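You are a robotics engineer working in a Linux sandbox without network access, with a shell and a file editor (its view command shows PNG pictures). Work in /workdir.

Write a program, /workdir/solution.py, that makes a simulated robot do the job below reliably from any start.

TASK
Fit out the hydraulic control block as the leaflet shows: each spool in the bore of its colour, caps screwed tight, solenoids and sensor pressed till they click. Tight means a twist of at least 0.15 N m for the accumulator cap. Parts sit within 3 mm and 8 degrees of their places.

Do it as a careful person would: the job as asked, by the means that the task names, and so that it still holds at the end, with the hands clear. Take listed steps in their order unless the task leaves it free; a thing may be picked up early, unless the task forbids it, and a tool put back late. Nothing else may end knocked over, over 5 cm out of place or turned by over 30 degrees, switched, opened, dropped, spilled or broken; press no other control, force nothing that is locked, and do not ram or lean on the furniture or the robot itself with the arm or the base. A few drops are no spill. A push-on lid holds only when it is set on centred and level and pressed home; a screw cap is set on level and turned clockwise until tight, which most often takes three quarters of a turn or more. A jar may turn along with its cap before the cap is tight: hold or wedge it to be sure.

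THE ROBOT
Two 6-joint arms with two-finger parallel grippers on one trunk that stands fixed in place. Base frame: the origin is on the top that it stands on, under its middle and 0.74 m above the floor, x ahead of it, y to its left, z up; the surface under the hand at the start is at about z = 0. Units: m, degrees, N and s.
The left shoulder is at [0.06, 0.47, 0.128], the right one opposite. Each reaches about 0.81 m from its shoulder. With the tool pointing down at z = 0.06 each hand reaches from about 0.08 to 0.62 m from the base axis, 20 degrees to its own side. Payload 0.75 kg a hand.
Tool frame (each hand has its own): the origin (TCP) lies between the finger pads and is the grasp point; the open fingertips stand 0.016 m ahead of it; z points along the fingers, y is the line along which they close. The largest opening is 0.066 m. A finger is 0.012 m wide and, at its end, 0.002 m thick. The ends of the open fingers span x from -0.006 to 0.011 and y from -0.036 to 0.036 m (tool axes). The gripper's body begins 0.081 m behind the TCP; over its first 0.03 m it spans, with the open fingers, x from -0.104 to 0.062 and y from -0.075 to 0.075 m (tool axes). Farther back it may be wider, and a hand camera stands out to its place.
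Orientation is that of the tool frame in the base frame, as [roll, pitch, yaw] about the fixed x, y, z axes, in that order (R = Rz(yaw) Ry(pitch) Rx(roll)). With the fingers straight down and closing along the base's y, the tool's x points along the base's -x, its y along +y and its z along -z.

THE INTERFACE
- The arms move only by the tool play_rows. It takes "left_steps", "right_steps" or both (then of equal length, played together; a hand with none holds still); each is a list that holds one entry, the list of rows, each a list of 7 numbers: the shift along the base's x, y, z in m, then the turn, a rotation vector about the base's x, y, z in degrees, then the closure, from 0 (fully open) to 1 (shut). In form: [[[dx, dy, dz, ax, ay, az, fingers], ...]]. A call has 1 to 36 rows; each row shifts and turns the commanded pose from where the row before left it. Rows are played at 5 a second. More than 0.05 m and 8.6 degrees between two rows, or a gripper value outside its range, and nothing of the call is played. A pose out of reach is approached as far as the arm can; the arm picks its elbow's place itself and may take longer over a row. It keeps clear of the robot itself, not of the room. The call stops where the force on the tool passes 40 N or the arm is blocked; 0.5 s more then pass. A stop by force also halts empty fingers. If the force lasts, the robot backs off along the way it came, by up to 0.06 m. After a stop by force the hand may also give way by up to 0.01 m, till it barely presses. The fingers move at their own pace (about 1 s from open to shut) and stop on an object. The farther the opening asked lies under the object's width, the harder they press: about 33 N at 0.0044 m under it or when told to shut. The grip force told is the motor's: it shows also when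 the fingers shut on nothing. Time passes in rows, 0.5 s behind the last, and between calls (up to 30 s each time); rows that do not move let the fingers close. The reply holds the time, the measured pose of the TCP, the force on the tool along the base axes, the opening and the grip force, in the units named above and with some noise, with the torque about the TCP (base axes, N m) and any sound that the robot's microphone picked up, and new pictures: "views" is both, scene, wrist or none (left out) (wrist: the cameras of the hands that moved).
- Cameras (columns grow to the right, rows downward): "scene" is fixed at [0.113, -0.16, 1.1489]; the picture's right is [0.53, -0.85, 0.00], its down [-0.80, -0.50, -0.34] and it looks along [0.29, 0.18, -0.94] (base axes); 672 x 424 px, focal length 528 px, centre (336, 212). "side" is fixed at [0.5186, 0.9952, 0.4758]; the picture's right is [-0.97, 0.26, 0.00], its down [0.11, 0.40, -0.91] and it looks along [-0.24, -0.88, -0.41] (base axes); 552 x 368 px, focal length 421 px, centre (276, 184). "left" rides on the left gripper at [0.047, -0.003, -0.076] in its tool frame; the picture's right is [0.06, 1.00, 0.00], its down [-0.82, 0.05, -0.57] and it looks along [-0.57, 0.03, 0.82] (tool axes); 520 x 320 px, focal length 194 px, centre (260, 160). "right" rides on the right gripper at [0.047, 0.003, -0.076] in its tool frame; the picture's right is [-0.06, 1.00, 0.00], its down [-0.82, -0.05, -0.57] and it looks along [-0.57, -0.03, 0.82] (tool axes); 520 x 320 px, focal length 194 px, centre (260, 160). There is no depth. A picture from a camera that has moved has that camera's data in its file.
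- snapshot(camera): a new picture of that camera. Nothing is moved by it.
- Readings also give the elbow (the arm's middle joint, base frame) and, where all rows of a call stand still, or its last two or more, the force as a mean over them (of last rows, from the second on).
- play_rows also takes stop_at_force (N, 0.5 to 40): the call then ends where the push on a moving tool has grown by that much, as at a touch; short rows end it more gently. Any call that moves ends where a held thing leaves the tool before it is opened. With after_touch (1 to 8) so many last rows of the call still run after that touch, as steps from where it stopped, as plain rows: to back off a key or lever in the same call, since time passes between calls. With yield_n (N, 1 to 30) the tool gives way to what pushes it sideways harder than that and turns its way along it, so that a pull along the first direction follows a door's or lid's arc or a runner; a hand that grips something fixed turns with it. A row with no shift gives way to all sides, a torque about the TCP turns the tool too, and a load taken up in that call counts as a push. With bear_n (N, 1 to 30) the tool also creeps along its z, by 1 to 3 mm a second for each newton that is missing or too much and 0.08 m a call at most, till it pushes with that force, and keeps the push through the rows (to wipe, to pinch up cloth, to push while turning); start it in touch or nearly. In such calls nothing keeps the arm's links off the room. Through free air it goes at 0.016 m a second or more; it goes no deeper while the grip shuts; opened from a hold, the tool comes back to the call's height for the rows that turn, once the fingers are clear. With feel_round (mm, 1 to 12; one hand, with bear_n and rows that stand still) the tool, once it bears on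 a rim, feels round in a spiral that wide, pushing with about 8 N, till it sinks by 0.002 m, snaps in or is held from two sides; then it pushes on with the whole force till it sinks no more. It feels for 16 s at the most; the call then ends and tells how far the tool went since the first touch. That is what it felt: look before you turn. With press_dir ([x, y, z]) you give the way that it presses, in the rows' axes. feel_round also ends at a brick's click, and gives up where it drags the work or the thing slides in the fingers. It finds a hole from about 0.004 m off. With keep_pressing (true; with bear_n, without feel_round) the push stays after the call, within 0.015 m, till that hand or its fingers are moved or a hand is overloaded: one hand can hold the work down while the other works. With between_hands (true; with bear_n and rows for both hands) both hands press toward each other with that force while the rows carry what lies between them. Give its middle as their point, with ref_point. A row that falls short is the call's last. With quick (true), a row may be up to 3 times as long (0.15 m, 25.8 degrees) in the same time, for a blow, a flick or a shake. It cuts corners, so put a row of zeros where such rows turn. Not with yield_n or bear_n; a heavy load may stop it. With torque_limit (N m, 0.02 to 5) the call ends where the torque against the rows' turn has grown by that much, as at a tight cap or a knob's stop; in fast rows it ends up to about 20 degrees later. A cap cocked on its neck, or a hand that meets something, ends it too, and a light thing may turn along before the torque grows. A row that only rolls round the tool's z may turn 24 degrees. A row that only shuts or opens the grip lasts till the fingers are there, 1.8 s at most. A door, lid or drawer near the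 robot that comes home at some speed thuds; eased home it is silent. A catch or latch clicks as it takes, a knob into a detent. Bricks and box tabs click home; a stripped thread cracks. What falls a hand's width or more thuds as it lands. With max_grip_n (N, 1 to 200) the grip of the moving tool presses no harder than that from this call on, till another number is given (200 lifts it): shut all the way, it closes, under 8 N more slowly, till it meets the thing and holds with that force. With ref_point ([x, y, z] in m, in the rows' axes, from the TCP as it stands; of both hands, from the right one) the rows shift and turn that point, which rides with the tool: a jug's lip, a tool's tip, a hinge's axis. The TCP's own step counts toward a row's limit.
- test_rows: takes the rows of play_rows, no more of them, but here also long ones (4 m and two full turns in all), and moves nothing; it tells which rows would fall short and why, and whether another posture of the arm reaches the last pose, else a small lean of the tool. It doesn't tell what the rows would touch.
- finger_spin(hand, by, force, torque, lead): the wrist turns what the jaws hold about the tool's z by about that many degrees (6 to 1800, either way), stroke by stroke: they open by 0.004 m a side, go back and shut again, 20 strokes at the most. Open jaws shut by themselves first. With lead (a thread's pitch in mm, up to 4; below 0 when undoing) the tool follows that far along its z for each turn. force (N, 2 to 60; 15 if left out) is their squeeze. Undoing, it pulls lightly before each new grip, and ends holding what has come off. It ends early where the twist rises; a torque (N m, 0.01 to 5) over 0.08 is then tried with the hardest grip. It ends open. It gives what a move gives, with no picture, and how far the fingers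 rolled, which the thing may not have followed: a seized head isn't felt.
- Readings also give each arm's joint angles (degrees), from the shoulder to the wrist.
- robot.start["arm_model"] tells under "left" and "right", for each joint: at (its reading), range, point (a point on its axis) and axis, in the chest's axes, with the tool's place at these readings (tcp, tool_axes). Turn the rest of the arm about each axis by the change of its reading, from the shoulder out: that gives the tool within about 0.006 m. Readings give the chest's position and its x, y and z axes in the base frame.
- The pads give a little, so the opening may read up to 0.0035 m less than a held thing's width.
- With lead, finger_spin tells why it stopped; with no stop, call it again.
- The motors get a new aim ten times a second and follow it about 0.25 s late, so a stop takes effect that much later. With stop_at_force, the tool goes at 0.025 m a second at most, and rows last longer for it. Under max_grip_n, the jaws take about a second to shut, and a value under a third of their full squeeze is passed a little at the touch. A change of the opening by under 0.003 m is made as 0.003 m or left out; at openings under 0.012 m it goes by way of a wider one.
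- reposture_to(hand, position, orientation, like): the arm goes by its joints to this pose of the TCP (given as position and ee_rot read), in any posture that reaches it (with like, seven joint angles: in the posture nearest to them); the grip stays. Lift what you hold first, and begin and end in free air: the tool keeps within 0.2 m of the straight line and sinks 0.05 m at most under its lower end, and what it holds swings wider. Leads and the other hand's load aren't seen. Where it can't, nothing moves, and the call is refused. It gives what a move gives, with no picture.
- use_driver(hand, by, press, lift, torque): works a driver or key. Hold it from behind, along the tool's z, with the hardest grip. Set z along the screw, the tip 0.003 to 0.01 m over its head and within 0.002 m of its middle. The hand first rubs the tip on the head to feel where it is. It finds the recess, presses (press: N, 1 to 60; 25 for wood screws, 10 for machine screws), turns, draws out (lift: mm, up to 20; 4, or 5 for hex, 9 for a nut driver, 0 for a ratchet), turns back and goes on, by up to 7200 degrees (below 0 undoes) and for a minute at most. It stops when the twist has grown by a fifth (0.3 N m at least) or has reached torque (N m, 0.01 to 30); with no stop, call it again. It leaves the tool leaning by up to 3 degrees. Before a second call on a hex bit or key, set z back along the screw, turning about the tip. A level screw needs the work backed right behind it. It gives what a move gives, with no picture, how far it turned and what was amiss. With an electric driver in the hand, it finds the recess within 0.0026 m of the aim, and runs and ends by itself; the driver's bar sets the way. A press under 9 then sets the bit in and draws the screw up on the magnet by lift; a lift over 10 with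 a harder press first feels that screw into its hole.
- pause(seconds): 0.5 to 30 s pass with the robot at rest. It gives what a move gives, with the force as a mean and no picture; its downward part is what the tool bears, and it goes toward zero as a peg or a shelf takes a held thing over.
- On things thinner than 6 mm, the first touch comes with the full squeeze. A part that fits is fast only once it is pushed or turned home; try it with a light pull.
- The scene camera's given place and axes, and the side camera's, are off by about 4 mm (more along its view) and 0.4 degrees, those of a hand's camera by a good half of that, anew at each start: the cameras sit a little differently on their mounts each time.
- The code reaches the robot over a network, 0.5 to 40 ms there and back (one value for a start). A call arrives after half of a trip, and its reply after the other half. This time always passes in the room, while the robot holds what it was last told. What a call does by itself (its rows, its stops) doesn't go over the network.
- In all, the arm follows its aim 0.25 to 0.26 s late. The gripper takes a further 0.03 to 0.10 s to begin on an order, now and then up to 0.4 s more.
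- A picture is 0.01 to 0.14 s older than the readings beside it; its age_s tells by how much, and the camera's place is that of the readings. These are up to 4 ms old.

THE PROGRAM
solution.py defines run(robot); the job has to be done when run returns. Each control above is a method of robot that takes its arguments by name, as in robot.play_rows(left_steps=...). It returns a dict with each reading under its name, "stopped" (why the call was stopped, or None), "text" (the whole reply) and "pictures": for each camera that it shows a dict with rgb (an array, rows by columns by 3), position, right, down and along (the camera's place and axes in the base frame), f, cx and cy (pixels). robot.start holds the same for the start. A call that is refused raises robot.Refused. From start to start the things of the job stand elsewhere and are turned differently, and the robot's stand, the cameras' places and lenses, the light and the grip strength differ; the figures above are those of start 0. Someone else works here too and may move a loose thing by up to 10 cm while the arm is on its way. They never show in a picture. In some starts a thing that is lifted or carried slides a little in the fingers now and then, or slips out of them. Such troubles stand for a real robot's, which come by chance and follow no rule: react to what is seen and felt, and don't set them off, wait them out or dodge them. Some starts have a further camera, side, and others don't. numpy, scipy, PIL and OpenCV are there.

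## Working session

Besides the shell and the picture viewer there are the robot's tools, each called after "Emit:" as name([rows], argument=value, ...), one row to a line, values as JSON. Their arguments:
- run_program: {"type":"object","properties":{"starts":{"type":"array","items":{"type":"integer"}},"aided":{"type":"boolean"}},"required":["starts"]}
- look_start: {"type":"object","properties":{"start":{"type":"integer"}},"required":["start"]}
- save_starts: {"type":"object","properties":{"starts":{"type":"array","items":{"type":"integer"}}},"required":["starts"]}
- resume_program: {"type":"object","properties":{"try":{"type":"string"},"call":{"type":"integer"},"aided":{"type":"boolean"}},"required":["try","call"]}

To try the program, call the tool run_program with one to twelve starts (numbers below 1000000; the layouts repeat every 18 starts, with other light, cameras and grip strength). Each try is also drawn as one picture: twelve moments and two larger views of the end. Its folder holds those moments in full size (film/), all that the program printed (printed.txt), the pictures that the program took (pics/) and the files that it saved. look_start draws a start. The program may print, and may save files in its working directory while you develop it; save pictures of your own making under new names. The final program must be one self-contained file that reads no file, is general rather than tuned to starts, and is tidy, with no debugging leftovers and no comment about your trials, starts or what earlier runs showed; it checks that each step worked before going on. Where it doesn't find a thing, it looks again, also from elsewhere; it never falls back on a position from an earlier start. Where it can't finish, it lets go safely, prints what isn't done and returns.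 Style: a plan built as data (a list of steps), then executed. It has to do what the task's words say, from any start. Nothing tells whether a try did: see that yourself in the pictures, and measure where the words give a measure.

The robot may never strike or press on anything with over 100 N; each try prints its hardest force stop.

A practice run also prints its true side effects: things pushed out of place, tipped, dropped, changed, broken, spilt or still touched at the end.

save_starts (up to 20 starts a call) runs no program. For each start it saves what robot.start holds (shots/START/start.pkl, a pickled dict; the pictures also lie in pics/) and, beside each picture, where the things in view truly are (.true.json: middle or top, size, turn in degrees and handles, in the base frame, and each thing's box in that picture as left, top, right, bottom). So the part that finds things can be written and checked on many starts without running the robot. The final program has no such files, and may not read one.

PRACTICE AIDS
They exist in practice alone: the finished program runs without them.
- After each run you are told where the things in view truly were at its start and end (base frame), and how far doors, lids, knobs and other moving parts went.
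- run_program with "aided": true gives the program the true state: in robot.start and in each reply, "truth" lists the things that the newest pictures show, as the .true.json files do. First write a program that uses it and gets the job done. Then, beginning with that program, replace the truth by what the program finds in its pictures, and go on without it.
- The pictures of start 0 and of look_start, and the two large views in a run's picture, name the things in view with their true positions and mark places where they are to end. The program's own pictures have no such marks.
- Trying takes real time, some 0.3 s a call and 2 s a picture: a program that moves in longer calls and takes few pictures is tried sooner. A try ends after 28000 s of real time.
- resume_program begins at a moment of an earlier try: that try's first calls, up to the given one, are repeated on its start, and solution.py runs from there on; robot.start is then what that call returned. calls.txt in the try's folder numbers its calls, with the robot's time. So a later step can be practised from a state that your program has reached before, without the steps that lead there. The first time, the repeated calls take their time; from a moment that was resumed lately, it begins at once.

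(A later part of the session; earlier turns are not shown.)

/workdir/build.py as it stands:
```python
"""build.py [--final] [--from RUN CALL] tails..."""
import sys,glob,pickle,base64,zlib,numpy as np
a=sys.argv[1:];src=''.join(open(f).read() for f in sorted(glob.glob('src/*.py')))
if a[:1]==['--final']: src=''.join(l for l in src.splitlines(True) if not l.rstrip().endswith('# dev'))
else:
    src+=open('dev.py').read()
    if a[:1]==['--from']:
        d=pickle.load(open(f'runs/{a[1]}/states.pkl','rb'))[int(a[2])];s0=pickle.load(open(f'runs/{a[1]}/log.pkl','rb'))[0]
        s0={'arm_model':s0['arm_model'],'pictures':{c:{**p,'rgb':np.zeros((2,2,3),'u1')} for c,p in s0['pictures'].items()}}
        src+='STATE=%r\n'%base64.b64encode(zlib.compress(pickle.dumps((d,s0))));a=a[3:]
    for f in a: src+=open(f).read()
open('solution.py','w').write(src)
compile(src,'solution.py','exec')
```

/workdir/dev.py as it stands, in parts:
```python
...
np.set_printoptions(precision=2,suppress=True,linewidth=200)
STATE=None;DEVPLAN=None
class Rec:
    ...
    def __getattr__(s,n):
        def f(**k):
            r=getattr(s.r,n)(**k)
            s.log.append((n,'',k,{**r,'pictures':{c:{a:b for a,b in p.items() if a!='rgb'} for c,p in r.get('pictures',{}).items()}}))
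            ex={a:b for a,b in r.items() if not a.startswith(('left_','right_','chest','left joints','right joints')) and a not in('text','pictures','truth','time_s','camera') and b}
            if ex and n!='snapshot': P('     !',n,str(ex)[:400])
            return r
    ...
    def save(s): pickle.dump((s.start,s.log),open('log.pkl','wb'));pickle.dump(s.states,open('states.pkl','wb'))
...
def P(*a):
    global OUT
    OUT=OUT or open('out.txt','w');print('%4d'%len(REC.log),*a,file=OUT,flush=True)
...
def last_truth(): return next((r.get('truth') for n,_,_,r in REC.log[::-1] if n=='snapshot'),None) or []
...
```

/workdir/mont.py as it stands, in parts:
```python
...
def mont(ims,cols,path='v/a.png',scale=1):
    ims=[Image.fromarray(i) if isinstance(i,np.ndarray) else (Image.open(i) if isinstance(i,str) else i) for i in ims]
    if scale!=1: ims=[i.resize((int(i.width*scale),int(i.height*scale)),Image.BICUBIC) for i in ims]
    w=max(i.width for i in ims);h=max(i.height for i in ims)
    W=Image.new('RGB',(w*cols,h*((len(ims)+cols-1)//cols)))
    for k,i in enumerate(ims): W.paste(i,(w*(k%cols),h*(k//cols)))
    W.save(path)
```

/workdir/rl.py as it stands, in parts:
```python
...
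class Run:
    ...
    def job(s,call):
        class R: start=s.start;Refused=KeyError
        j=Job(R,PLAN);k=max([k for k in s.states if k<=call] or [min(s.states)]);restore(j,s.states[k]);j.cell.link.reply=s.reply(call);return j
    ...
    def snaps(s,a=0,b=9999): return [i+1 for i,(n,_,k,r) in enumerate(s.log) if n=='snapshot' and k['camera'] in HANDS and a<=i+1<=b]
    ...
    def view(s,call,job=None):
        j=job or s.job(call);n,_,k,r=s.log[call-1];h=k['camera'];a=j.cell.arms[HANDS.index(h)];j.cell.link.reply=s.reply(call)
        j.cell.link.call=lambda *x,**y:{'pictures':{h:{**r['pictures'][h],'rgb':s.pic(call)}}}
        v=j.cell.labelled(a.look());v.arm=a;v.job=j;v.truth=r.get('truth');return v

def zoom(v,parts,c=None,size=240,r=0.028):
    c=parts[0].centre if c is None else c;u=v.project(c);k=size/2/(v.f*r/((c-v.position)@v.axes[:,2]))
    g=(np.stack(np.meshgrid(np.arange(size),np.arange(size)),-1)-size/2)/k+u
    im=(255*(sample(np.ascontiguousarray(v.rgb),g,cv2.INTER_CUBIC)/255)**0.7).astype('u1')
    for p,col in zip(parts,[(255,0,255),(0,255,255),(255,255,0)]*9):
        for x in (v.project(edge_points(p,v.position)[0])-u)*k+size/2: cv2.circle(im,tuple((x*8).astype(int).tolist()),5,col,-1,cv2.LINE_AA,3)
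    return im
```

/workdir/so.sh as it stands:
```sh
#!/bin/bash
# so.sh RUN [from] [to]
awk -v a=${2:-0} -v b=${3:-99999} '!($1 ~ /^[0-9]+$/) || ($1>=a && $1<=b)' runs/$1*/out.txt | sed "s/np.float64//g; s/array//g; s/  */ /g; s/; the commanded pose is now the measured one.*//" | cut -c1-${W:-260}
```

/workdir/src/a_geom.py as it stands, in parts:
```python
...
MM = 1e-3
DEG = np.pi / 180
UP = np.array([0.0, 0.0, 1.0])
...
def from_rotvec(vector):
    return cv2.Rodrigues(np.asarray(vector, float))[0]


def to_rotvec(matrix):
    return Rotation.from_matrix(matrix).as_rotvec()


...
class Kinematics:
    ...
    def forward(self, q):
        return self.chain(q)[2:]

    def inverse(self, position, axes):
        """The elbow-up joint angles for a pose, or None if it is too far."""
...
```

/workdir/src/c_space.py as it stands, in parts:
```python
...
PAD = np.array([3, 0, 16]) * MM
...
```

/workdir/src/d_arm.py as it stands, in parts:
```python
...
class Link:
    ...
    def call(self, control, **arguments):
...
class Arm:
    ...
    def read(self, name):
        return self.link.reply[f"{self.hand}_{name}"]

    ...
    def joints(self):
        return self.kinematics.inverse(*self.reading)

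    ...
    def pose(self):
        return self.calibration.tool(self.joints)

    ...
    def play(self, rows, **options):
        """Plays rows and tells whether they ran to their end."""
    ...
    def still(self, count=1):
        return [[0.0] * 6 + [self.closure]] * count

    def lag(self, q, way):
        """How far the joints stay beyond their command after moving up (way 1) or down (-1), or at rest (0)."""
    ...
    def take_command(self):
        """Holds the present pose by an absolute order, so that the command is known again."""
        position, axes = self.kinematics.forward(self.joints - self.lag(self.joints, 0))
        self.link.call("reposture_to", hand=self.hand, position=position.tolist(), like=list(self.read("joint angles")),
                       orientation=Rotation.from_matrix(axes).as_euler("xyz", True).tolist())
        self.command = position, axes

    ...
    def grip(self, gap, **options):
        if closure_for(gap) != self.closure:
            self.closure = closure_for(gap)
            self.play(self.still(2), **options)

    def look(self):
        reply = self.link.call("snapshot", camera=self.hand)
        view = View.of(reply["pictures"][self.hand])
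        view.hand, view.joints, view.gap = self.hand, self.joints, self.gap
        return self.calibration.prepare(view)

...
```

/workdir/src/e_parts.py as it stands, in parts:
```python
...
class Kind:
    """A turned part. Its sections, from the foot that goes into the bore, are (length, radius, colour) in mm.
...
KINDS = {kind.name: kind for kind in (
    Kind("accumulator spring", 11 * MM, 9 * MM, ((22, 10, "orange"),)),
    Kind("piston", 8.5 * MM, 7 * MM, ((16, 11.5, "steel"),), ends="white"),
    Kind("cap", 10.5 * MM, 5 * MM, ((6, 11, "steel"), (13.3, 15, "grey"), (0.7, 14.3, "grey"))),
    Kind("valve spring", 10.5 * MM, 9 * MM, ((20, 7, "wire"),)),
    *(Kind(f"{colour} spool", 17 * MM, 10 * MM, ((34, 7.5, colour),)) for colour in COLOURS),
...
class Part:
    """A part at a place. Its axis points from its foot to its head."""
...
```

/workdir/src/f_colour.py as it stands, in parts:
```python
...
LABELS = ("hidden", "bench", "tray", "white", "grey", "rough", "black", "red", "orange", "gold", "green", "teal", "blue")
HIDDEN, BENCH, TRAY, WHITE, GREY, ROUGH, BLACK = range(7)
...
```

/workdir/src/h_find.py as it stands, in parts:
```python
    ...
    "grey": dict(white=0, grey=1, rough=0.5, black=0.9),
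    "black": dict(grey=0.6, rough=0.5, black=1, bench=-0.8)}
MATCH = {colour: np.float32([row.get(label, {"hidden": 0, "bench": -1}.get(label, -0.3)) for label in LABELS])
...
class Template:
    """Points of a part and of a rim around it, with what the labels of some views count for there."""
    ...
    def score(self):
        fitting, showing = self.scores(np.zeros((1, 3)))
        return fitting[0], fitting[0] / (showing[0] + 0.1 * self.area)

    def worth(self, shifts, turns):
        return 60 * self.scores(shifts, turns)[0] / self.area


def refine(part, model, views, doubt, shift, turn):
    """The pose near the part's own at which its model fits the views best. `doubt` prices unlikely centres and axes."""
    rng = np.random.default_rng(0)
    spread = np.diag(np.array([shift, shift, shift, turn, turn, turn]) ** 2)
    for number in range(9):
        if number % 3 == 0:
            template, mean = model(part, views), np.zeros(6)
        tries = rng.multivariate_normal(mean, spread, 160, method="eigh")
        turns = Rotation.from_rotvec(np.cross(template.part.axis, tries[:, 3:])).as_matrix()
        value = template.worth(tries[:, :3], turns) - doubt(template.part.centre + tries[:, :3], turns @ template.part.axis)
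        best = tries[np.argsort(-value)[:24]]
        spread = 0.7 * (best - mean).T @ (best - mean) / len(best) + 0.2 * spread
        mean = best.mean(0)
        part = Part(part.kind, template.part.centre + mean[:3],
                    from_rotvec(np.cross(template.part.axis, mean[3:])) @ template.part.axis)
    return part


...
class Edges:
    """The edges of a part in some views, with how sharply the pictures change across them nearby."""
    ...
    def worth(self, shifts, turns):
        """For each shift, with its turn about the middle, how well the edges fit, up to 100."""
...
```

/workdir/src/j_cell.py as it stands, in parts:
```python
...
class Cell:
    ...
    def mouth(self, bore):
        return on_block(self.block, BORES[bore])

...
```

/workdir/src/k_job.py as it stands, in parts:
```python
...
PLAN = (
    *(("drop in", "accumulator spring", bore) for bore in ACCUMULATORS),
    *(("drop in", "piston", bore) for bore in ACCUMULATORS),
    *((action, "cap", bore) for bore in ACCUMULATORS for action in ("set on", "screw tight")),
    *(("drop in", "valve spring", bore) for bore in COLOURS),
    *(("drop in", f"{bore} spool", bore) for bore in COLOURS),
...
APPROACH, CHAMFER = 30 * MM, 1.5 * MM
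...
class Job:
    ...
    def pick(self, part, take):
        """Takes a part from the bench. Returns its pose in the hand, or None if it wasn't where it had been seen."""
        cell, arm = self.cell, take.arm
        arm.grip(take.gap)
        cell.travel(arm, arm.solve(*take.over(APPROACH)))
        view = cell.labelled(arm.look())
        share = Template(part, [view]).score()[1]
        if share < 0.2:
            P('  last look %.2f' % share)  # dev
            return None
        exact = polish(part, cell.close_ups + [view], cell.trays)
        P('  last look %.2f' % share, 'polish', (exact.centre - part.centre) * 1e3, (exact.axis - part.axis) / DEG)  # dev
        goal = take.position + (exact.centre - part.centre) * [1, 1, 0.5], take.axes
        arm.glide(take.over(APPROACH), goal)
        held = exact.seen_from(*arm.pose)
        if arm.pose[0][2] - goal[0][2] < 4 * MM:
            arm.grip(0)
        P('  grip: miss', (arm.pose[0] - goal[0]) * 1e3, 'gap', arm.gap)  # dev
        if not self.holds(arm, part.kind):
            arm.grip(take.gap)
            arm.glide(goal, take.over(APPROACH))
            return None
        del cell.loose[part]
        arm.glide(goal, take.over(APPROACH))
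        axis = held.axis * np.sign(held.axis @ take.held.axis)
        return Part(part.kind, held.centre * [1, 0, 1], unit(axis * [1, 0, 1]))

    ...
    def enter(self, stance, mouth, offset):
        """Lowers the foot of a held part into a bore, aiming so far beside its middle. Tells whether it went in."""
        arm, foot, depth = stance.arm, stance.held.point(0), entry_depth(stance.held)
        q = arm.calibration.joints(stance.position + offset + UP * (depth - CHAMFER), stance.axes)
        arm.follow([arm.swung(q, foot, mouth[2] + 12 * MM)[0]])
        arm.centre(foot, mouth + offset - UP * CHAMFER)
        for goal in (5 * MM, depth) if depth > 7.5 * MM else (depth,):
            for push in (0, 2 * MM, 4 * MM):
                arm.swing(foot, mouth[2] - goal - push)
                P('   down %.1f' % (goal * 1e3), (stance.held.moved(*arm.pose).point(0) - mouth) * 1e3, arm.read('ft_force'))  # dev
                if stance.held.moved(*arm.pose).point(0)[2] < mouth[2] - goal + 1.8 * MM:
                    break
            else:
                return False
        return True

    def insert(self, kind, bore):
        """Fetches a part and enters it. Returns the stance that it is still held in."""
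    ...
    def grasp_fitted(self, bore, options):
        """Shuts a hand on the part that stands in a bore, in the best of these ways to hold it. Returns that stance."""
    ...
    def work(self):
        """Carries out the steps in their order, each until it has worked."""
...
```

View /workdir/start0/pics/000_scene.png

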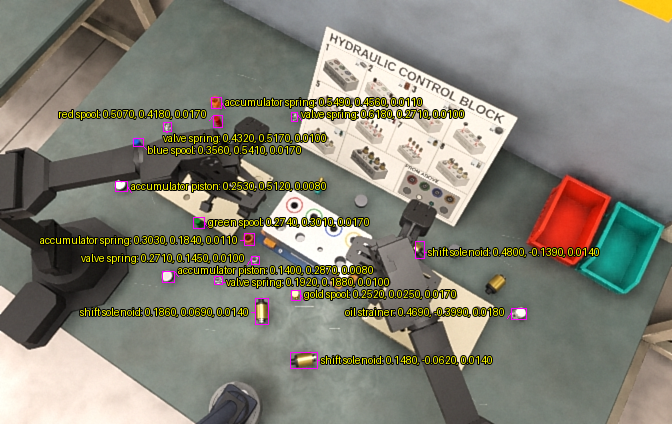

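```bash
cd /workdir && cat t_dbg.py | head -40; cat mont.py; cat > /tmp/a.py <<'E'
exec(open('/workdir/rl.py').read())
r=Run('019');print(r.snaps(0,200))
ims=[]
for c in (10,32,168,170,174):
    v=r.view(c);p=Part(KINDS['cap'],np.array({10:[.520,-.221,.010],32:[.260,.079,.010]}.get(c,[.513,.016,.0095])),UP)
    print(c,Template(p,[v]).score(),Edges(p,[v]).worth(np.zeros((1,3)),np.eye(3)[None]))
    ims.append(zoom(v,[p],r=0.04));ims.append(zoom(replace(v,rgb=PAL[v.labels].astype('u1')),[p],r=0.04))
mont(ims,5) if 0 else Image.fromarray(np.vstack([np.hstack(ims[0::2]),np.hstack(ims[1::2])])).save('/workdir/v/a.png')
E
python3 /tmp/a.py
```

```text
exec(open('t_find.py').read().split("if __name__")[0])
def outline(im,v,p,u0,k,col=(255,0,255)):
    for so in p.solids():
        for z in (-1,1):
            a=np.linspace(0,6.3,40);pts=so.centre+np.c_[np.cos(a)*so.half[0],np.sin(a)*so.half[0],0*a+z*so.half[2]]@so.axes.T
            cv2.polylines(im,[(((v.project(pts)-u0+0.5)*k-0.5)*8).astype('i4')],False,col,1,cv2.LINE_AA,3)
def crops(vs,c,parts=(),n=4,size=96,r=0.035):
    ims=[]
    for v in vs[:n]:
        u=v.project(c);h=int(v.f*r/((c-v.position)@v.axes[:,2]))+2;u0=u.round()-h;g=np.stack(np.meshgrid(np.arange(2*h+1),np.arange(2*h+1)),-1)+u0
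        a=cv2.resize(sample(np.ascontiguousarray(v.rgb),g),(size,size),interpolation=cv2.INTER_CUBIC)
        l=cv2.resize(PAL[sample(v.labels,g,cv2.INTER_NEAREST,cv2.BORDER_CONSTANT)],(size,size),interpolation=cv2.INTER_NEAREST)
        for p in parts: outline(l,v,p,u0,size/(2*h+1))
        ims+=[a,l]
    return ims+[np.zeros((size,size,3),'u1')]*(2*n-len(ims))
def probe(V,tr,x,y):
    S=sightings(V,(x-0.04,y-0.04),(x+0.04,y+0.04));S=sorted(S,key=lambda s:np.hypot(*(s[0][:2]-[x,y])))
    c=np.array([x,y,0.01]);out=[]
    if S and np.hypot(*(S[0][0][:2]-[x,y]))<0.03: c=S[0][0];print((x,y),c,(S[0][1]/S[0][1].sum()*100).round().astype(int))
    else: print((x,y),'no sighting')
    vs=best_views(V,c)
    for k in KINDS.values():
        for p in guesses(k,c,vs,tr):
            t=Template(p,vs);f,sh=t.score();out.append((f,sh,p))
    out.sort(key=lambda o:-o[0]);print('    ','; '.join('%s z%.1f f%.0f s%.2f'%(p.kind.name,p.axis[2],f,sh) for f,sh,p in out[:4]))
    return crops(vs,c,[o[2] for o in out[:1]])
if __name__=='__main__':
    ims=[]
    for s,L in eval(sys.argv[1]).items():
        b,V,T,tr,fur=prep(s)
        for x,y in L: ims+=probe(V,tr,x,y)
    mont(ims,16)
from PIL import Image
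import numpy as np
def mont(ims,cols,path='v/a.png',scale=1):
    ims=[Image.fromarray(i) if isinstance(i,np.ndarray) else (Image.open(i) if isinstance(i,str) else i) for i in ims]
    if scale!=1: ims=[i.resize((int(i.width*scale),int(i.height*scale)),Image.BICUBIC) for i in ims]
    w=max(i.width for i in ims);h=max(i.height for i in ims)
    W=Image.new('RGB',(w*cols,h*((len(ims)+cols-1)//cols)))
    for k,i in enumerate(ims): W.paste(i,(w*(k%cols),h*(k//cols)))
    W.save(path)
[5, 7, 10, 14, 16, 18, 20, 27, 29, 32, 36, 38, 40, 42, 52, 60, 62, 69, 80, 82, 85, 87, 89, 96, 98, 100, 103, 105, 108, 110, 112, 114, 116, 118, 120, 122, 124, 126, 128, 130, 132, 134, 136, 139, 141, 143, 145, 147, 149, 151, 153, 155, 157, 159, 161, 163, 165, 168, 170, 174, 178, 180, 184, 188, 190, 194, 198, 200]
10 (np.float64(679.3388429752063), np.float64(0.7502738225629791)) [29.18]
32 (np.float64(203.64506327623687), np.float64(0.22627229252915218)) [27.32]
168 (np.float64(665.0081575854366), np.float64(0.7434034281951023)) [24.3]
170 (np.float64(527.3773064683589), np.float64(0.6158333727337527)) [30.23]
174 (np.float64(54.54545454545452), np.float64(0.06097560975609757)) [32.61]
```

View /workdir/v/a.png

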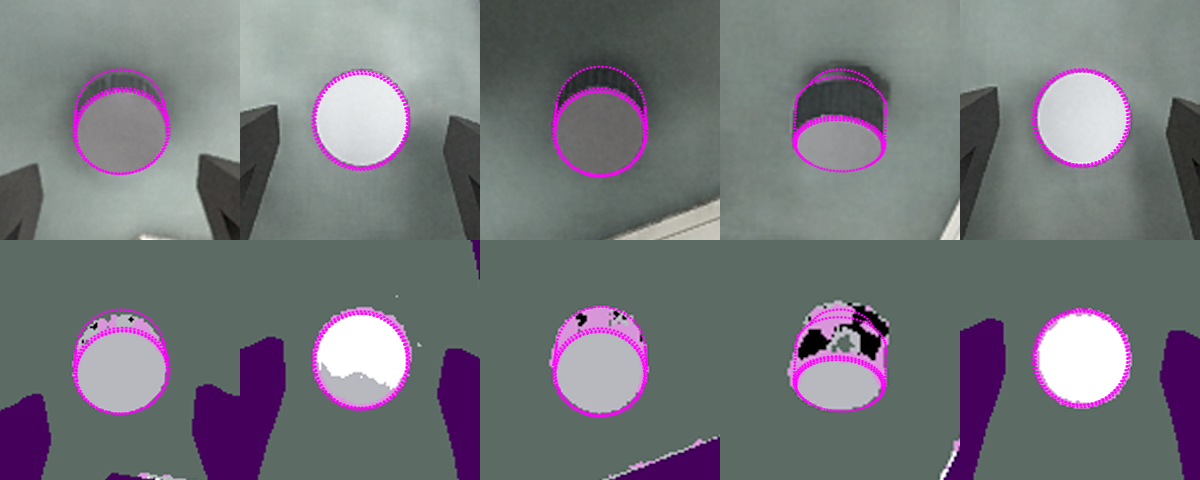

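```bash
cd /workdir && python3 - <<'E'
import re
def sub(f,a,b):
    s=open(f).read();assert s.count(a)==1,(f,a,s.count(a));open(f,'w').write(s.replace(a,b))
sub('src/e_parts.py','Kind("cap", 10.5 * MM, 5 * MM,','Kind("cap", 10.5 * MM, 2 * MM,')
sub('src/h_find.py','''    "black": dict(grey=0.6, rough=0.5, black=1, bench=-0.8)}''','''    "black": dict(grey=0.6, rough=0.5, black=1, bench=-0.8),
    "glare": dict.fromkeys(LABELS[WHITE:], 0.8)}''')
sub('src/h_find.py','''def refine(part, model''','''def still_there(part, view):
    """Whether a view shows the part at its place. Its ends may glare in any colour."""
    return max(Template(replace(part, kind=replace(part.kind, ends=ends)), [view]).score()[1] for ends in (None, "glare")) > 0.2


def refine(part, model''')
sub('src/k_job.py','''        share = Template(part, [view]).score()[1]
        if share < 0.2:
''','''        share = Template(part, [view]).score()[1]  # dev
        if not still_there(part, view):
''')
sub('src/k_job.py','''            else:
                return False
        return True
''','''            else:
                return depth < 2 * CHAMFER
        return True
''')
sub('dev.py','''            r=getattr(s.r,n)(**k)
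''','''            if len(s.log)>BUDGET: raise KeyError('budget')
            r=getattr(s.r,n)(**k)
''')
sub('dev.py','STATE=None;DEVPLAN=None','STATE=None;DEVPLAN=None;BUDGET=1500')
E
cat > x1.py <<'E'
BUDGET=260
DEVPLAN=[s for s in PLAN if s[2]=='left accumulator' and s[1]=='cap']+[s for s in PLAN if s[2] in('red','green') and s[1]=='solenoid']
def experiment(job):
    for a in job.cell.arms: a.command=None
    job.work()
E
python3 build.py --from 015_start0 171 x1.py
```

```text
(no output)
```

Emit:
resume_program(try="015_start0", call=171, aided=true)

```text
start 0: the program ran to its end; ended at 923 s after 201 calls; force stops 0; side effects: none; picture: runs/020_start0/film.png
truly, at the start (base frame, m): valve spring middle [0.432, 0.517, 0.01], turned 69.0 degrees; red spool middle [0.507, 0.418, 0.017], turned -40.0 degrees; valve spring middle [0.618, 0.271, 0.01], turned -29.0 degrees; green spool middle [0.274, 0.301, 0.017], turned 58.0 degrees; valve spring middle [0.192, 0.188, 0.01], turned -171.0 degrees; blue spool middle [0.356, 0.541, 0.017], turned 148.0 degrees; valve spring middle [0.271, 0.145, 0.01], turned 42.0 degrees; gold spool middle [0.252, 0.025, 0.017], turned -82.0 degrees; accumulator spring middle [0.303, 0.184, 0.011], turned 165.0 degrees; accumulator piston middle [0.14, 0.287, 0.008], turned 96.0 degrees; accumulator spring middle [0.549, 0.456, 0.011], turned 24.0 degrees; accumulator piston middle [0.253, 0.512, 0.008], turned -50.0 degrees; oil strainer middle [0.469, -0.399, 0.018], turned 177.0 degrees; shift solenoid middle [0.186, 0.069, 0.014], turned 36.0 degrees; shift solenoid middle [0.148, -0.062, 0.014], turned 132.0 degrees; shift solenoid middle [0.48, -0.139, 0.014], turned -106.0 degrees
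truly, at the end (base frame, m): valve spring middle [0.432, 0.517, 0.01], turned 69.0 degrees; red spool middle [0.507, 0.418, 0.017], turned -40.0 degrees; valve spring middle [0.618, 0.271, 0.01], turned -29.0 degrees; green spool middle [0.274, 0.301, 0.017], turned 58.0 degrees; valve spring middle [0.192, 0.188, 0.01], turned -171.0 degrees; blue spool middle [0.356, 0.541, 0.017], turned 148.0 degrees; valve spring middle [0.271, 0.145, 0.01], turned 42.0 degrees; gold spool middle [0.252, 0.025, 0.017], turned -82.0 degrees; accumulator piston middle [0.14, 0.287, 0.008], turned 96.0 degrees; accumulator spring middle [0.549, 0.456, 0.011], turned 24.0 degrees; oil strainer middle [0.469, -0.399, 0.018], turned 177.0 degrees; shift solenoid middle [0.407, 0.075, 0.095], turned -135.0 degrees; shift solenoid middle [0.407, 0.125, 0.095], turned 65.0 degrees; shift solenoid middle [0.195, -0.178, 0.014], turned -31.0 degrees; shift solenoid middle [0.501, -0.33, 0.014], turned 164.0 degrees; accumulator cap middle [0.353, 0.125, 0.08], turned -95.0 degrees
```

```bash
cd /workdir && W=420 ./so.sh 020
```

```text
 0 == ('set on', 'cap', 'left accumulator') t282 real0
 0 plan ('right', ([ 520., -223., 9.]), 10.0, (4.6), ([0.26, 0.08, 0.01]))
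 7 found cap [ 521. -222. 10.] z1.00 s0.80
 7 plan ('right', ([ 521., -222., 10.]), 10.0, (4.6), ([0.26, 0.08, 0.01]))
 10 last look 0.77 polish [-0.18 0.4 -0.22] [-0.53 0. -0. ]
 12 grip: miss [-0.64 0.07 2. ] gap 0.0289
 15 held [ 3.02 -0. 18.48] 9.5 -> [ 2.53 0. 18.69] 9.5 fit 29 
 18 plan ('left', ([260., 80., 10.]), -20.0, (0.2), None)
 24 found cap [260. 81. 10.] z1.00 s0.59
 24 plan ('left', ([260., 81., 10.]), -20.0, (0.2), None)
 27 last look 0.30 polish [-0.13 0.41 0.12] [-0.11 0.52 0. ]
 29 grip: miss [ 0.41 -0.15 0.25] gap 0.0289
 32 held [ 2.69 -0. 16.42] -20.5 -> [ 3.33 -0.12 16.05] -20.5 fit 41 true [ 2.86 1.96 16.35] tilt 0 (mine 0)
 38 down 2.0 [ 0.62 0.22 -1.39] [-5.0, 6.9, -2.5]
 41 truth [('accumulator cap', [2.1, 1.5, 8.0], 0)]
 41 == ('screw tight', 'cap', 'left accumulator') t380 real190
 45 grasp left 0.0 [ 0.57 -0.07 0.24] 0.0289 [50.67 22.43 83.36 -2.07 75.12 0.6 ]
 46 ! finger_spin {'fingers rolled': 510.0, 'strokes': 5}
 46 spin [-0.63 0.72 -0.56] 0.0655 461.1 [-0.07, -0.14, -0.01] [ 50.71 22.16 83.94 -2.03 74.73 -148.44]
 47 ! finger_spin {'fingers rolled': 540.0, 'strokes': 7}
 47 spin [ 0.48 0.51 -5.42] 0.0448 526.1 [-0.06, -0.13, 0.01] [ 50.48 22.69 84.07 -1.71 74.21 -155.04]
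 49 truth [('accumulator cap', [2.1, 1.5, 4.0], 0)]
 49 == ('set on', 'solenoid', 'red') t527 real401
 49 plan ('right', ([149., -65., 14.]), 110.0, (7.1), ([ 0.2 , -0.12, 0.01]))
 57 found solenoid [148. -64. 14.] z-0.00 s0.62
 57 plan ('right', ([148., -64., 14.]), 110.0, (7.1), ([ 0.2 , -0.12, 0.01]))
 60 last look 0.59 polish [ 0.18 -0.54 -0.5 ] [0.27 0.25 0.37]
 62 grip: miss [0.41 1.19 1.06] gap 0.0268
 65 held [ 2.35 0. 17.41] 109.4 -> [ 1.79 -0.5 18.25] 110.3 fit 44 true [-0.15 0.2 18.71] tilt 91 (mine 91)
 68 plan ('left', ([ 200., -120., 14.]), -45.0, (2.4), None)
 74 found solenoid [ 206. -123. 13.] z-0.02 s0.68
 74 plan ('left', ([ 206., -123., 13.]), -45.0, (2.4), None)
 77 last look 0.71 polish [-0.1 -0.44 -0.07] [ 0.35 -0.19 1.05]
 79 grip: miss [-0.6 -0.3 1.04] gap 0.0268
 83 held [ 4.89 0. 15.19] -44.0 -> [ 4.65 0.27 15.74] -44.0 fit 42 true [ 4.26 0.44 13.4 ] tilt 0 (mine 0)
 87 down 5.0 [-0.08 0.59 -6.76] [4.0, -2.8, -1.2]
 88 down 9.0 [-0.17 0.41 -8.32] [-1.1, 0.6, -0.5]
 91 truth [('shift solenoid', [1.1, 1.3, 20.0], 0)]
 91 == ('press home', 'solenoid', 'red') t639 real554
 100 press 0 left [-0.78 -1.34 5.7 ] [-3.9, 4.0, -2.2]
 101 press 1 left [-0.78 -1.83 2.8 ] [-0.6, 1.1, 0.2]
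 102 press 2 left [ 0.02 -2.62 2.49] [1.5, -2.4, 8.2]
 103 press 3 left [-0.07 -3.31 2.38] [0.9, 0.6, 10.3]
 104 ! play_rows {'heard': 'snap'}
 104 press 4 left [ 0.23 -4.29 1.46] [-0.8, 1.8, 11.5]
 105 press 5 left [ 0.52 -4.58 1.35] [-8.9, 8.8, 11.0]
 106 press 6 left [ 0.52 -4.77 1.16] [-9.1, 9.6, 14.0]
 108 truth [('shift solenoid', [1.1, 1.3, 19.0], 0)]
 108 == ('set on', 'solenoid', 'green') t674 real606
 108 plan ('right', ([ 481., -142., 14.]), 90.0, (7.9), ([ 0.2 , -0.18, 0.01]))
 114 found solenoid [ 480. -141. 15.] z-0.01 s0.63
 114 plan ('right', ([ 480., -141., 15.]), 90.0, (7.9), ([ 0.2 , -0.18, 0.01]))
 118 last look 0.51 polish [ 0.33 1.27 -0.71] [ 0.36 -0.11 1.01]
 120 ! play_rows {'stopped': 'stopped in row 1 (right hand): the held thing left the tool
 120 grip: miss [ 4.14 1.47 12.85] gap 0.0
 123 plan ('right', ([ 480., -141., 15.]), 90.0, (7.9), ([ 0.2 , -0.18, 0.01]))
 128 found solenoid [ 479. -140. 15.] z0.00 s0.59
 128 plan ('right', ([ 479., -140., 15.]), 90.0, (7.9), ([ 0.2 , -0.18, 0.01]))
 131 last look 0.49 polish [-0.65 0.52 -0.61] [-1.61 0.47 -0.11]
 133 grip: miss [-0.09 -0.46 1.48] gap 0.026
 136 ! play_rows {'stopped': 'stopped in row 11 (right hand): the held thing left the tool
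 136 TROUBLE the right arm was stopped: stopped in row 11 (right hand): the held thing left the tool
 153 found blue spool [353. 539. 17.] z1.00 s0.89; valve spring [430. 515. 10.] z1.00 s0.89
 169 found 
 169 == ('set on', 'solenoid', 'green') t846 real834
 169 plan ('left', ([186., 66., 14.]), -45.0, (3.1), None)
 174 found solenoid [186. 67. 14.] z-0.02 s0.61
 174 plan ('left', ([186., 67., 14.]), -52.0, (3.3), None)
 177 last look 0.76 polish [-1.34 -0.4 -0.23] [-0.19 0.28 0.84]
 179 grip: miss [ 1.19 -0.1 0.25] gap 0.027
 182 held [ 3.92 -0. 15.89] -51.2 -> [ 2.93 0. 15.88] -50.9 fit 39 true [ 5.61 -0.27 15.7 ] tilt 0 (mine 0)
 184 down 5.0 [-0.07 0.54 -3.89] [0.1, -0.5, -1.8]
 185 down 9.0 [-0.14 0.03 -8.03] [-0.7, 0.8, -1.9]
 188 truth [('shift solenoid', [0.9, 1.3, 20.0], 0)]
 188 == ('press home', 'solenoid', 'green') t893 real896
 193 press 0 left [0.32 0.36 6.52] [-3.2, 2.1, -3.0]
 194 press 1 left [0.61 0.56 2.52] [2.3, -2.6, 2.7]
 195 press 2 left [0.61 0.47 2.42] [-3.1, 3.9, 2.0]
 196 press 3 left [ 1.83 -0.62 2.83] [-7.4, 7.9, -0.4]
 197 press 4 left [ 2.73 -1.01 2.22] [-1.8, 1.0, 11.3]
 198 ! play_rows {'heard': 'snap'}
 198 press 5 left [ 3.34 -1.7 1.1 ] [-4.0, 3.5, 11.7]
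 199 press 6 left [ 3.34 -1.7 1. ] [-4.2, 4.5, 15.5]
 201 truth [('shift solenoid', [0.9, 1.3, 19.0], 0)]
```

View /workdir/runs/020_start0/film.png

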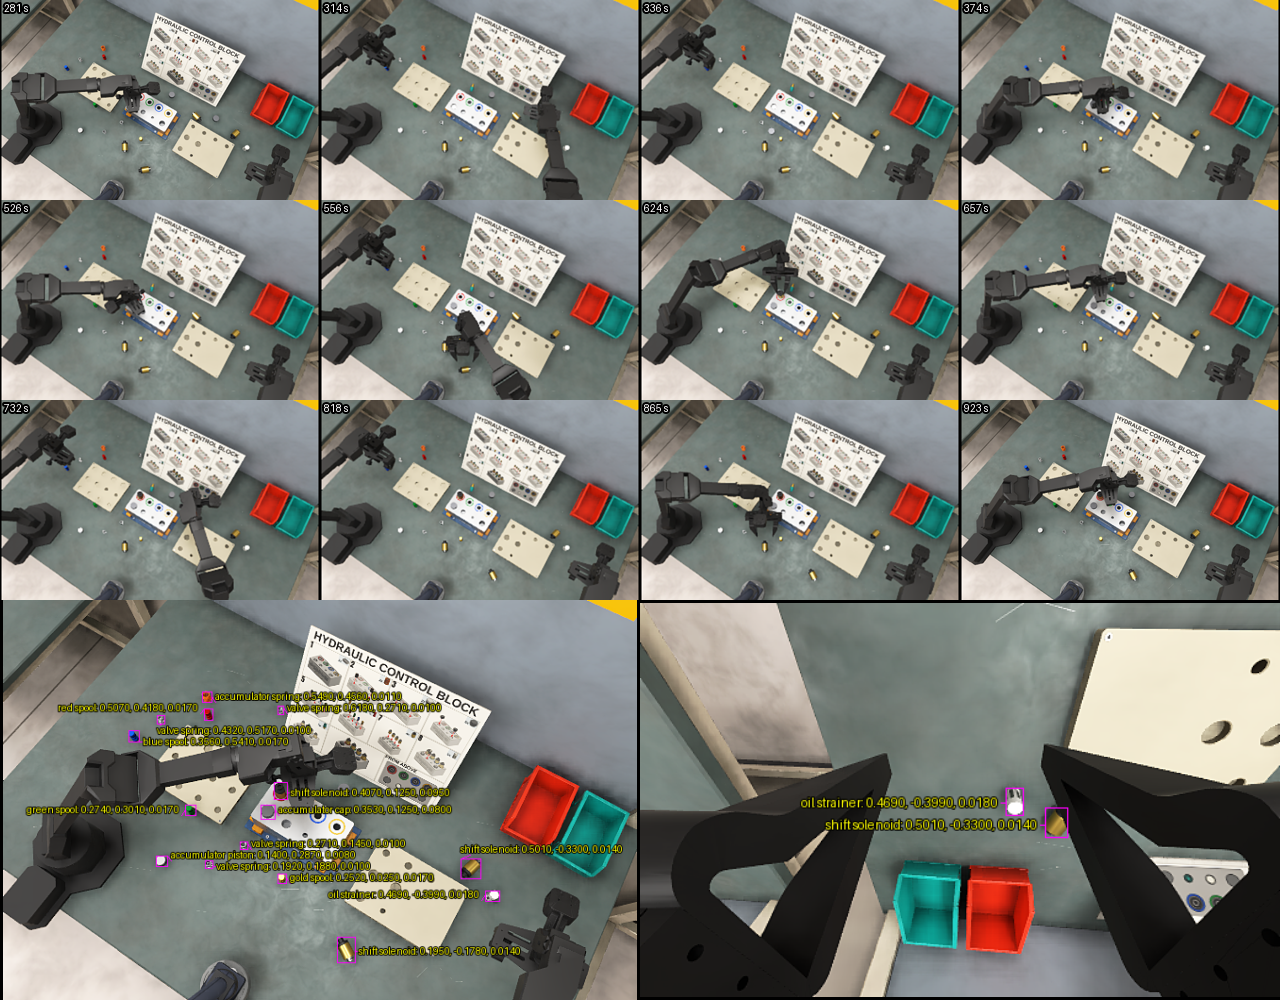

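```bash
cd /workdir
cat > /tmp/a.py <<'E'
exec(open('/workdir/rl.py').read())
r=Run('020')
for c in (46,47,120): print(c,r.log[c-1][3]['text'][:200],'...',r.log[c-1][3]['text'][-700:],'\n',[k for k in r.log[c-1][3] if not k.startswith(('left_','right_'))],r.log[c-1][3]['stopped'])
def jac(k,q):
    p,R=k.forward(q);J=np.zeros((6,6))
    for i in range(6):
        p2,R2=k.forward(q+np.eye(6)[i]*1e-5);J[:,i]=np.r_[p2-p,to_rotvec(R2@R.T)]/1e-5
    return J
rows=[]
for name in ('020','018'):
  r=Run(name);job=r.job(0)
  for a in job.cell.arms:
    cmd=None
    for n,_,k,rep in r.log:
        if n=='reposture_to' and k['hand']==a.hand: cmd=np.array(k['position']),Rotation.from_euler('xyz',k['orientation'],True).as_matrix()
        elif n=='finger_spin' and k['hand']==a.hand: cmd=None
        elif n=='play_rows' and a.hand+'_steps' in k and cmd is not None:
            for w in k[a.hand+'_steps'][0]: cmd=cmd[0]+w[:3],from_rotvec(np.array(w[3:6])*DEG)@cmd[1]
            if rep['stopped']: cmd=None;continue
            job.cell.link.reply=rep;q=a.joints;qc=a.kinematics.inverse(*cmd)
            tau=jac(a.kinematics,q).T@np.r_[a.read('ft_force'),a.read('ft_torque')]
            rows.append(np.r_[qc-q+a.lag(q,0),tau])
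D=np.array(rows);print(len(D))
for j in range(6):
    x,y=D[:,j],D[:,6+j];k=np.polyfit(x,y,1);print(j,'sd x %.2f deg'%(x.std()/DEG),'K',k,'res',(y-np.polyval(k,x)).std(),'corr',np.corrcoef(x,y)[0,1],'inv',1/np.polyfit(y,x,1)[0])
E
python3 /tmp/a.py
```

```text
46 time_s: 461.1
left_position: [0.3526, 0.1232, 0.1005]
left_ee_rot: [-177.9, -0.3, -19.7]
left_ft_force: [-2.4, 2.0, -1.8]
left_mean force: [-2.86, 2.49, -2.57]
left_ft_torque: [-0.07, -0.14, -0.01]
le ... .0, -1.8]
left_mean force: [-2.86, 2.49, -2.57]
left_ft_torque: [-0.07, -0.14, -0.01]
left_finger_gap: 0.0655
left_grasp_force: 0.0
left_joint angles: [50.7, 22.1, 0.0, 84.0, -2.0, 74.6, -148.5]
left_elbow: [0.1662, 0.34, 0.3838]
right_position: [0.3314, -0.4507, 0.2017]
right_ee_rot: [179.9, 0.2, -180.0]
right_ft_force: [-0.1, -0.7, 0.4]
right_mean force: [-0.06, 0.4, 0.09]
right_ft_torque: [0.02, -0.04, 0.02]
right_finger_gap: 0.0428
right_grasp_force: 0.1
right_joint angles: [4.0, -16.3, 0.0, 112.3, 0.1, 83.8, 4.0]
right_elbow: [0.033, -0.472, 0.4331]
chest position: [-0.0001, -0.0003, 0.1281]
chest axes: [[1.0, 0.0, 0.0], [0.0, 1.0, 0.0], [0.0, 0.0, 1.0]]
fingers rolled: 510.0
strokes: 5 
 ['stopped', 'text', 'time_s', 'chest position', 'chest axes', 'fingers rolled', 'strokes', 'truth', 'pictures'] None
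47 time_s: 526.1
left_position: [0.3537, 0.123, 0.0956]
left_ee_rot: [-178.1, 0.2, -26.0]
left_ft_force: [-3.1, 3.2, -1.8]
left_mean force: [-3.67, 3.7, -1.64]
left_ft_torque: [-0.06, -0.13, 0.01]
left_f ... , 3.2, -1.8]
left_mean force: [-3.67, 3.7, -1.64]
left_ft_torque: [-0.06, -0.13, 0.01]
left_finger_gap: 0.0448
left_grasp_force: 0.1
left_joint angles: [50.5, 22.8, 0.0, 84.0, -1.7, 74.3, -155.0]
left_elbow: [0.1691, 0.338, 0.382]
right_position: [0.3315, -0.4509, 0.2016]
right_ee_rot: [179.9, 0.3, -180.0]
right_ft_force: [0.2, 0.3, -0.6]
right_mean force: [-0.14, -0.03, 0.08]
right_ft_torque: [0.02, 0.02, 0.0]
right_finger_gap: 0.0428
right_grasp_force: 0.0
right_joint angles: [4.0, -16.3, 0.0, 112.3, 0.1, 83.8, 3.9]
right_elbow: [0.033, -0.472, 0.4331]
chest position: [-0.0001, -0.0003, 0.1281]
chest axes: [[1.0, 0.0, 0.0], [0.0, 1.0, 0.0], [0.0, 0.0, 1.0]]
fingers rolled: 540.0
strokes: 7 
 ['stopped', 'text', 'time_s', 'chest position', 'chest axes', 'fingers rolled', 'strokes', 'truth', 'pictures'] None
120 time_s: 716.0
left_position: [0.3303, 0.4503, 0.2012]
left_ee_rot: [179.8, 0.4, 180.0]
left_ft_force: [-0.7, -0.3, 0.6]
left_mean force: [0.7, 0.27, 0.04]
left_ft_torque: [0.01, 0.0, -0.03]
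left_finge ... 0
left_joint angles: [4.3, -16.6, 0.0, 112.7, -0.2, 83.6, 4.3]
left_elbow: [0.0322, 0.4719, 0.4331]
right_position: [0.486, -0.1412, 0.0474]
right_ee_rot: [-167.0, -3.6, 68.8]
right_ft_force: [1.5, 0.8, 1.3]
right_mean force: [0.69, -0.26, 4.02]
right_ft_torque: [0.0, 0.06, 0.05]
right_finger_gap: 0.0
right_grasp_force: 21.5
right_joint angles: [33.0, 45.9, 0.0, 54.1, 12.7, 84.8, 142.1]
right_elbow: [0.275, -0.33, 0.2941]
right joints allow a turn about the tool's z of: [30.0, -310.0]
chest position: [-0.0001, -0.0003, 0.1281]
chest axes: [[1.0, 0.0, 0.0], [0.0, 1.0, 0.0], [0.0, 0.0, 1.0]]
stopped in row 1 (right hand): the held thing left the tool; the commanded pose is now the measured one 
 ['stopped', 'text', 'time_s', "right joints allow a turn about the tool's z of", 'chest position', 'chest axes', 'stopped in row 1 (right hand)', 'truth', 'pictures'] stopped in row 1 (right hand): the held thing left the tool; the commanded pose is now the measured one
280
0 sd x 0.10 deg K [-32.91   0.04] res 0.38783479861204995 corr -0.15311673254460353 inv -1403.813250670587
1 sd x 0.49 deg K [-94.73   0.19] res 1.082293417342733 corr -0.5962609638851476 inv -266.45468742351414
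2 sd x 0.38 deg K [-30.35   0.23] res 1.3410805710184812 corr -0.14802367844050027 inv -1385.165739239542
3 sd x 0.14 deg K [-7.22  0.01] res 0.14287417842343797 corr -0.12389160144113125 inv -470.3074284130676
4 sd x 0.27 deg K [-44.31   0.01] res 0.8654949701785432 corr -0.2370051235904823 inv -788.9098357890771
5 sd x 0.20 deg K [-1.15  0.  ] res 0.023686079141740576 corr -0.16470517707111193 inv -42.37131257761889
```

```bash
cd /workdir && sed -n '1,3p;208,222p' runs/020_start0/calls.txt | cut -c1-150; wc -l runs/020_start0/calls.txt; cat >> /tmp/a.py <<'E'
print()
r=Run('020');job=r.job(0);a=job.cell.arms[0];cmd=None
for i,(n,_,k,rep) in enumerate(r.log):
        if n=='reposture_to' and k['hand']==a.hand: cmd=np.array(k['position']),Rotation.from_euler('xyz',k['orientation'],True).as_matrix()
        elif n=='finger_spin' and k['hand']==a.hand: cmd=None
        elif n=='play_rows' and a.hand+'_steps' in k and cmd is not None:
            for w in k[a.hand+'_steps'][0]: cmd=cmd[0]+w[:3],from_rotvec(np.array(w[3:6])*DEG)@cmd[1]
            job.cell.link.reply=rep;q=a.joints;qc=a.kinematics.inverse(*cmd)
            J=jac(a.kinematics,q)
            if i+1 in (*range(100,107),*range(193,200)): print(i+1,(qc-q+a.lag(q,0))/DEG,J.T@np.r_[a.read('ft_force'),a.read('ft_torque')],J[2],rep.get('left_mean force'))
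E
python3 /tmp/a.py | tail -14
```

```text
1 0.8 s reposture_to
2 4.1 s play_rows
3 4.9 s reposture_to
208 373.6 s play_rows
209 376.6 s play_rows
210 377.7 s play_rows
211 380.2 s play_rows
212 380.2 s snapshot
213 383.3 s play_rows
214 383.3 s snapshot
215 385.8 s play_rows
216 387.0 s play_rows
217 461.1 s finger_spin
218 526.1 s finger_spin
219 527.4 s play_rows
220 527.4 s snapshot
221 532.7 s play_rows
222 533.5 s reposture_to
372 runs/020_start0/calls.txt
100 [-0.1  -0.09  0.27  0.12 -0.22 -0.19] [-0.01  0.87  1.78  0.14  0.98 -0.  ] [ 0.   -0.49 -0.3  -0.01 -0.    0.  ] None
101 [-0.09  0.22  0.18  0.13 -0.13 -0.1 ] [-0.15 -0.14  0.18  0.    0.21 -0.02] [ 0.   -0.49 -0.3  -0.01 -0.    0.  ] None
102 [-0.04  0.66  0.35  0.1  -0.09  0.06] [ 0.3  -3.8  -2.86  0.09 -0.34 -0.  ] [ 0.   -0.5  -0.3  -0.01 -0.    0.  ] None
103 [-0.11  1.27  0.27  0.11 -0.19 -0.11] [-0.54 -4.9  -2.93 -0.33  0.15 -0.  ] [ 0.   -0.5  -0.3  -0.01 -0.    0.  ] None
104 [-0.18  1.64  0.43  0.32 -0.25 -0.2 ] [-0.37 -5.66 -2.96 -0.21  0.43  0.02] [ 0.   -0.5  -0.3  -0.01 -0.    0.  ] None
105 [-0.09  2.08  0.66  0.22 -0.64 -0.17] [ 0.12 -5.62 -0.53  0.04  2.45 -0.04] [ 0.   -0.5  -0.3  -0.01 -0.    0.  ] None
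106 [-0.07  2.71  0.54  0.12 -0.57  0.06] [-0.1  -7.05 -1.19 -0.06  2.69 -0.03] [ 0.   -0.5  -0.3  -0.01  0.    0.  ] None
193 [ 0.02  0.14  0.03  0.11 -0.01  0.03] [ 0.61  1.38  1.46  0.31  0.58 -0.05] [ 0.   -0.53 -0.3  -0.01 -0.    0.  ] None
194 [-0.    0.32 -0.08  0.1   0.07 -0.  ] [ 0.01 -1.29 -1.39  0.03 -0.59 -0.02] [ 0.   -0.53 -0.3  -0.01 -0.    0.  ] None
195 [-0.01  0.79  0.02  0.    0.   -0.01] [-0.16 -1.25  0.22 -0.09  0.85  0.04] [ 0.   -0.53 -0.3  -0.01 -0.    0.  ] None
196 [ 0.02  0.78  1.09  0.   -0.61 -0.06] [ 0.18 -0.01  2.09  0.11  2.05  0.01] [ 0.   -0.53 -0.3  -0.01 -0.    0.  ] None
197 [ 0.01  1.67  0.33  0.1  -0.07  0.01] [ 0.37 -6.04 -3.05  0.1   0.36  0.  ] [ 0.   -0.53 -0.3  -0.01 -0.    0.  ] None
198 [-0.04  2.24  0.06  0.1   0.2   0.06] [ 0.36 -6.38 -2.62  0.09  0.93  0.01] [ 0.   -0.53 -0.3  -0.01 -0.    0.  ] None
199 [ 0.    2.81 -0.02 -0.    0.03 -0.  ] [ 0.13 -8.34 -3.53 -0.    1.17 -0.03] [ 0.   -0.53 -0.3  -0.01 -0.    0.  ] None
```

```bash
cd /workdir && cat > x2.py <<'E'
BUDGET=200
def experiment(job):
    cell=job.cell
    for a in cell.arms: a.command=None
    kind=KINDS['cap'];bore='left accumulator'
    st=job.grasp_fitted(bore,[Part(kind,(PAD[2]+kind.grip-kind.length/2)*UP,-UP)]);arm=st.arm
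    def T():
        arm.look();return [(t['centre'][2],t.get('turn',t.get('yaw'))) for t in last_truth() if 'cap' in t['name'] and np.hypot(*(t['centre']-cell.mouth(bore))[:2])<0.02]
    arm.look();P([t for t in last_truth() if 'cap' in t['name']])
    q0=arm.joints
    def roll(a,step,**o):
        q=q0.copy();q[5]=a*DEG;c=q-arm.lag(q,0)
        if arm.command is None: arm.take_command()
        c0=arm.kinematics.inverse(*arm.command);n=int(abs(c0[5]-c[5])/(step*DEG))+1
        ok=arm.play(arm.rows(list(np.linspace(c0,c,n+1)[1:]))+arm.still(3),**o)
        P('roll',a,ok,'lag %.2f'%((arm.joints[5]-c[5])/DEG),'z %.1f'%((arm.pose[0]-st.position)[2]*1e3),(arm.pose[0]-st.position)[:2]*1e3,arm.read('ft_torque'),arm.read('ft_force'),arm.gap,arm.read('grasp_force'));return ok
    s=arm.kinematics.signs[5];P('sign',s)
    stops=0
    for k in range(5):
        arm.grip(kind.width+0.012);roll(-150*s,7.5);arm.grip(0)
        for a in (-90,-30,30,90,150):
            ok=roll(a*s,7.5,torque_limit=0.25)
            if not ok: stops+=1;P(T());break
        else: P(T())
        if stops>=2: break
    arm.grip(kind.width+0.012);arm.grip(0);a=arm.joints[5]/DEG
    for d in (1,2,3,5,8,12): roll(a+d*s,1)
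    P(T())
    arm.grip(kind.width+0.012)
    rep=cell.link.call("finger_spin", hand=arm.hand, by=180, force=30, torque=0.25, lead=2);P(T())
E
python3 build.py --from 020_start0 41 x2.py
```

```text
(no output)
```

Emit:
resume_program(try="020_start0", call=212, aided=true)

```text
start 0: the program ran to its end; ended at 519 s after 63 calls; force stops 0; side effects: hb cap0 is still touched; picture: runs/021_start0/film.png
truly, at the start (base frame, m): valve spring middle [0.432, 0.517, 0.01], turned 69.0 degrees; red spool middle [0.507, 0.418, 0.017], turned -40.0 degrees; valve spring middle [0.618, 0.271, 0.01], turned -29.0 degrees; green spool middle [0.274, 0.301, 0.017], turned 58.0 degrees; valve spring middle [0.192, 0.188, 0.01], turned -171.0 degrees; blue spool middle [0.356, 0.541, 0.017], turned 148.0 degrees; valve spring middle [0.271, 0.145, 0.01], turned 42.0 degrees; gold spool middle [0.252, 0.025, 0.017], turned -82.0 degrees; accumulator spring middle [0.303, 0.184, 0.011], turned 165.0 degrees; accumulator piston middle [0.14, 0.287, 0.008], turned 96.0 degrees; accumulator spring middle [0.549, 0.456, 0.011], turned 24.0 degrees; accumulator piston middle [0.253, 0.512, 0.008], turned -50.0 degrees; oil strainer middle [0.469, -0.399, 0.018], turned 177.0 degrees; shift solenoid middle [0.186, 0.069, 0.014], turned 36.0 degrees; shift solenoid middle [0.148, -0.062, 0.014], turned 132.0 degrees; shift solenoid middle [0.48, -0.139, 0.014], turned -106.0 degrees
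truly, at the end (base frame, m): valve spring middle [0.432, 0.517, 0.01], turned 69.0 degrees; red spool middle [0.507, 0.418, 0.017], turned -40.0 degrees; valve spring middle [0.618, 0.271, 0.01], turned -29.0 degrees; green spool middle [0.274, 0.301, 0.017], turned 58.0 degrees; valve spring middle [0.192, 0.188, 0.01], turned -171.0 degrees; blue spool middle [0.356, 0.541, 0.017], turned 148.0 degrees; valve spring middle [0.271, 0.145, 0.01], turned 42.0 degrees; gold spool middle [0.252, 0.025, 0.017], turned -82.0 degrees; accumulator piston middle [0.14, 0.287, 0.008], turned 96.0 degrees; accumulator spring middle [0.549, 0.456, 0.011], turned 24.0 degrees; oil strainer middle [0.469, -0.399, 0.018], turned 177.0 degrees; shift solenoid middle [0.186, 0.069, 0.014], turned 36.0 degrees; shift solenoid middle [0.148, -0.062, 0.014], turned 132.0 degrees; shift solenoid middle [0.48, -0.139, 0.014], turned -106.0 degrees; shift solenoid middle [0.501, -0.33, 0.014], turned 164.0 degrees; accumulator cap middle [0.354, 0.126, 0.079], turned -151.0 degrees
```

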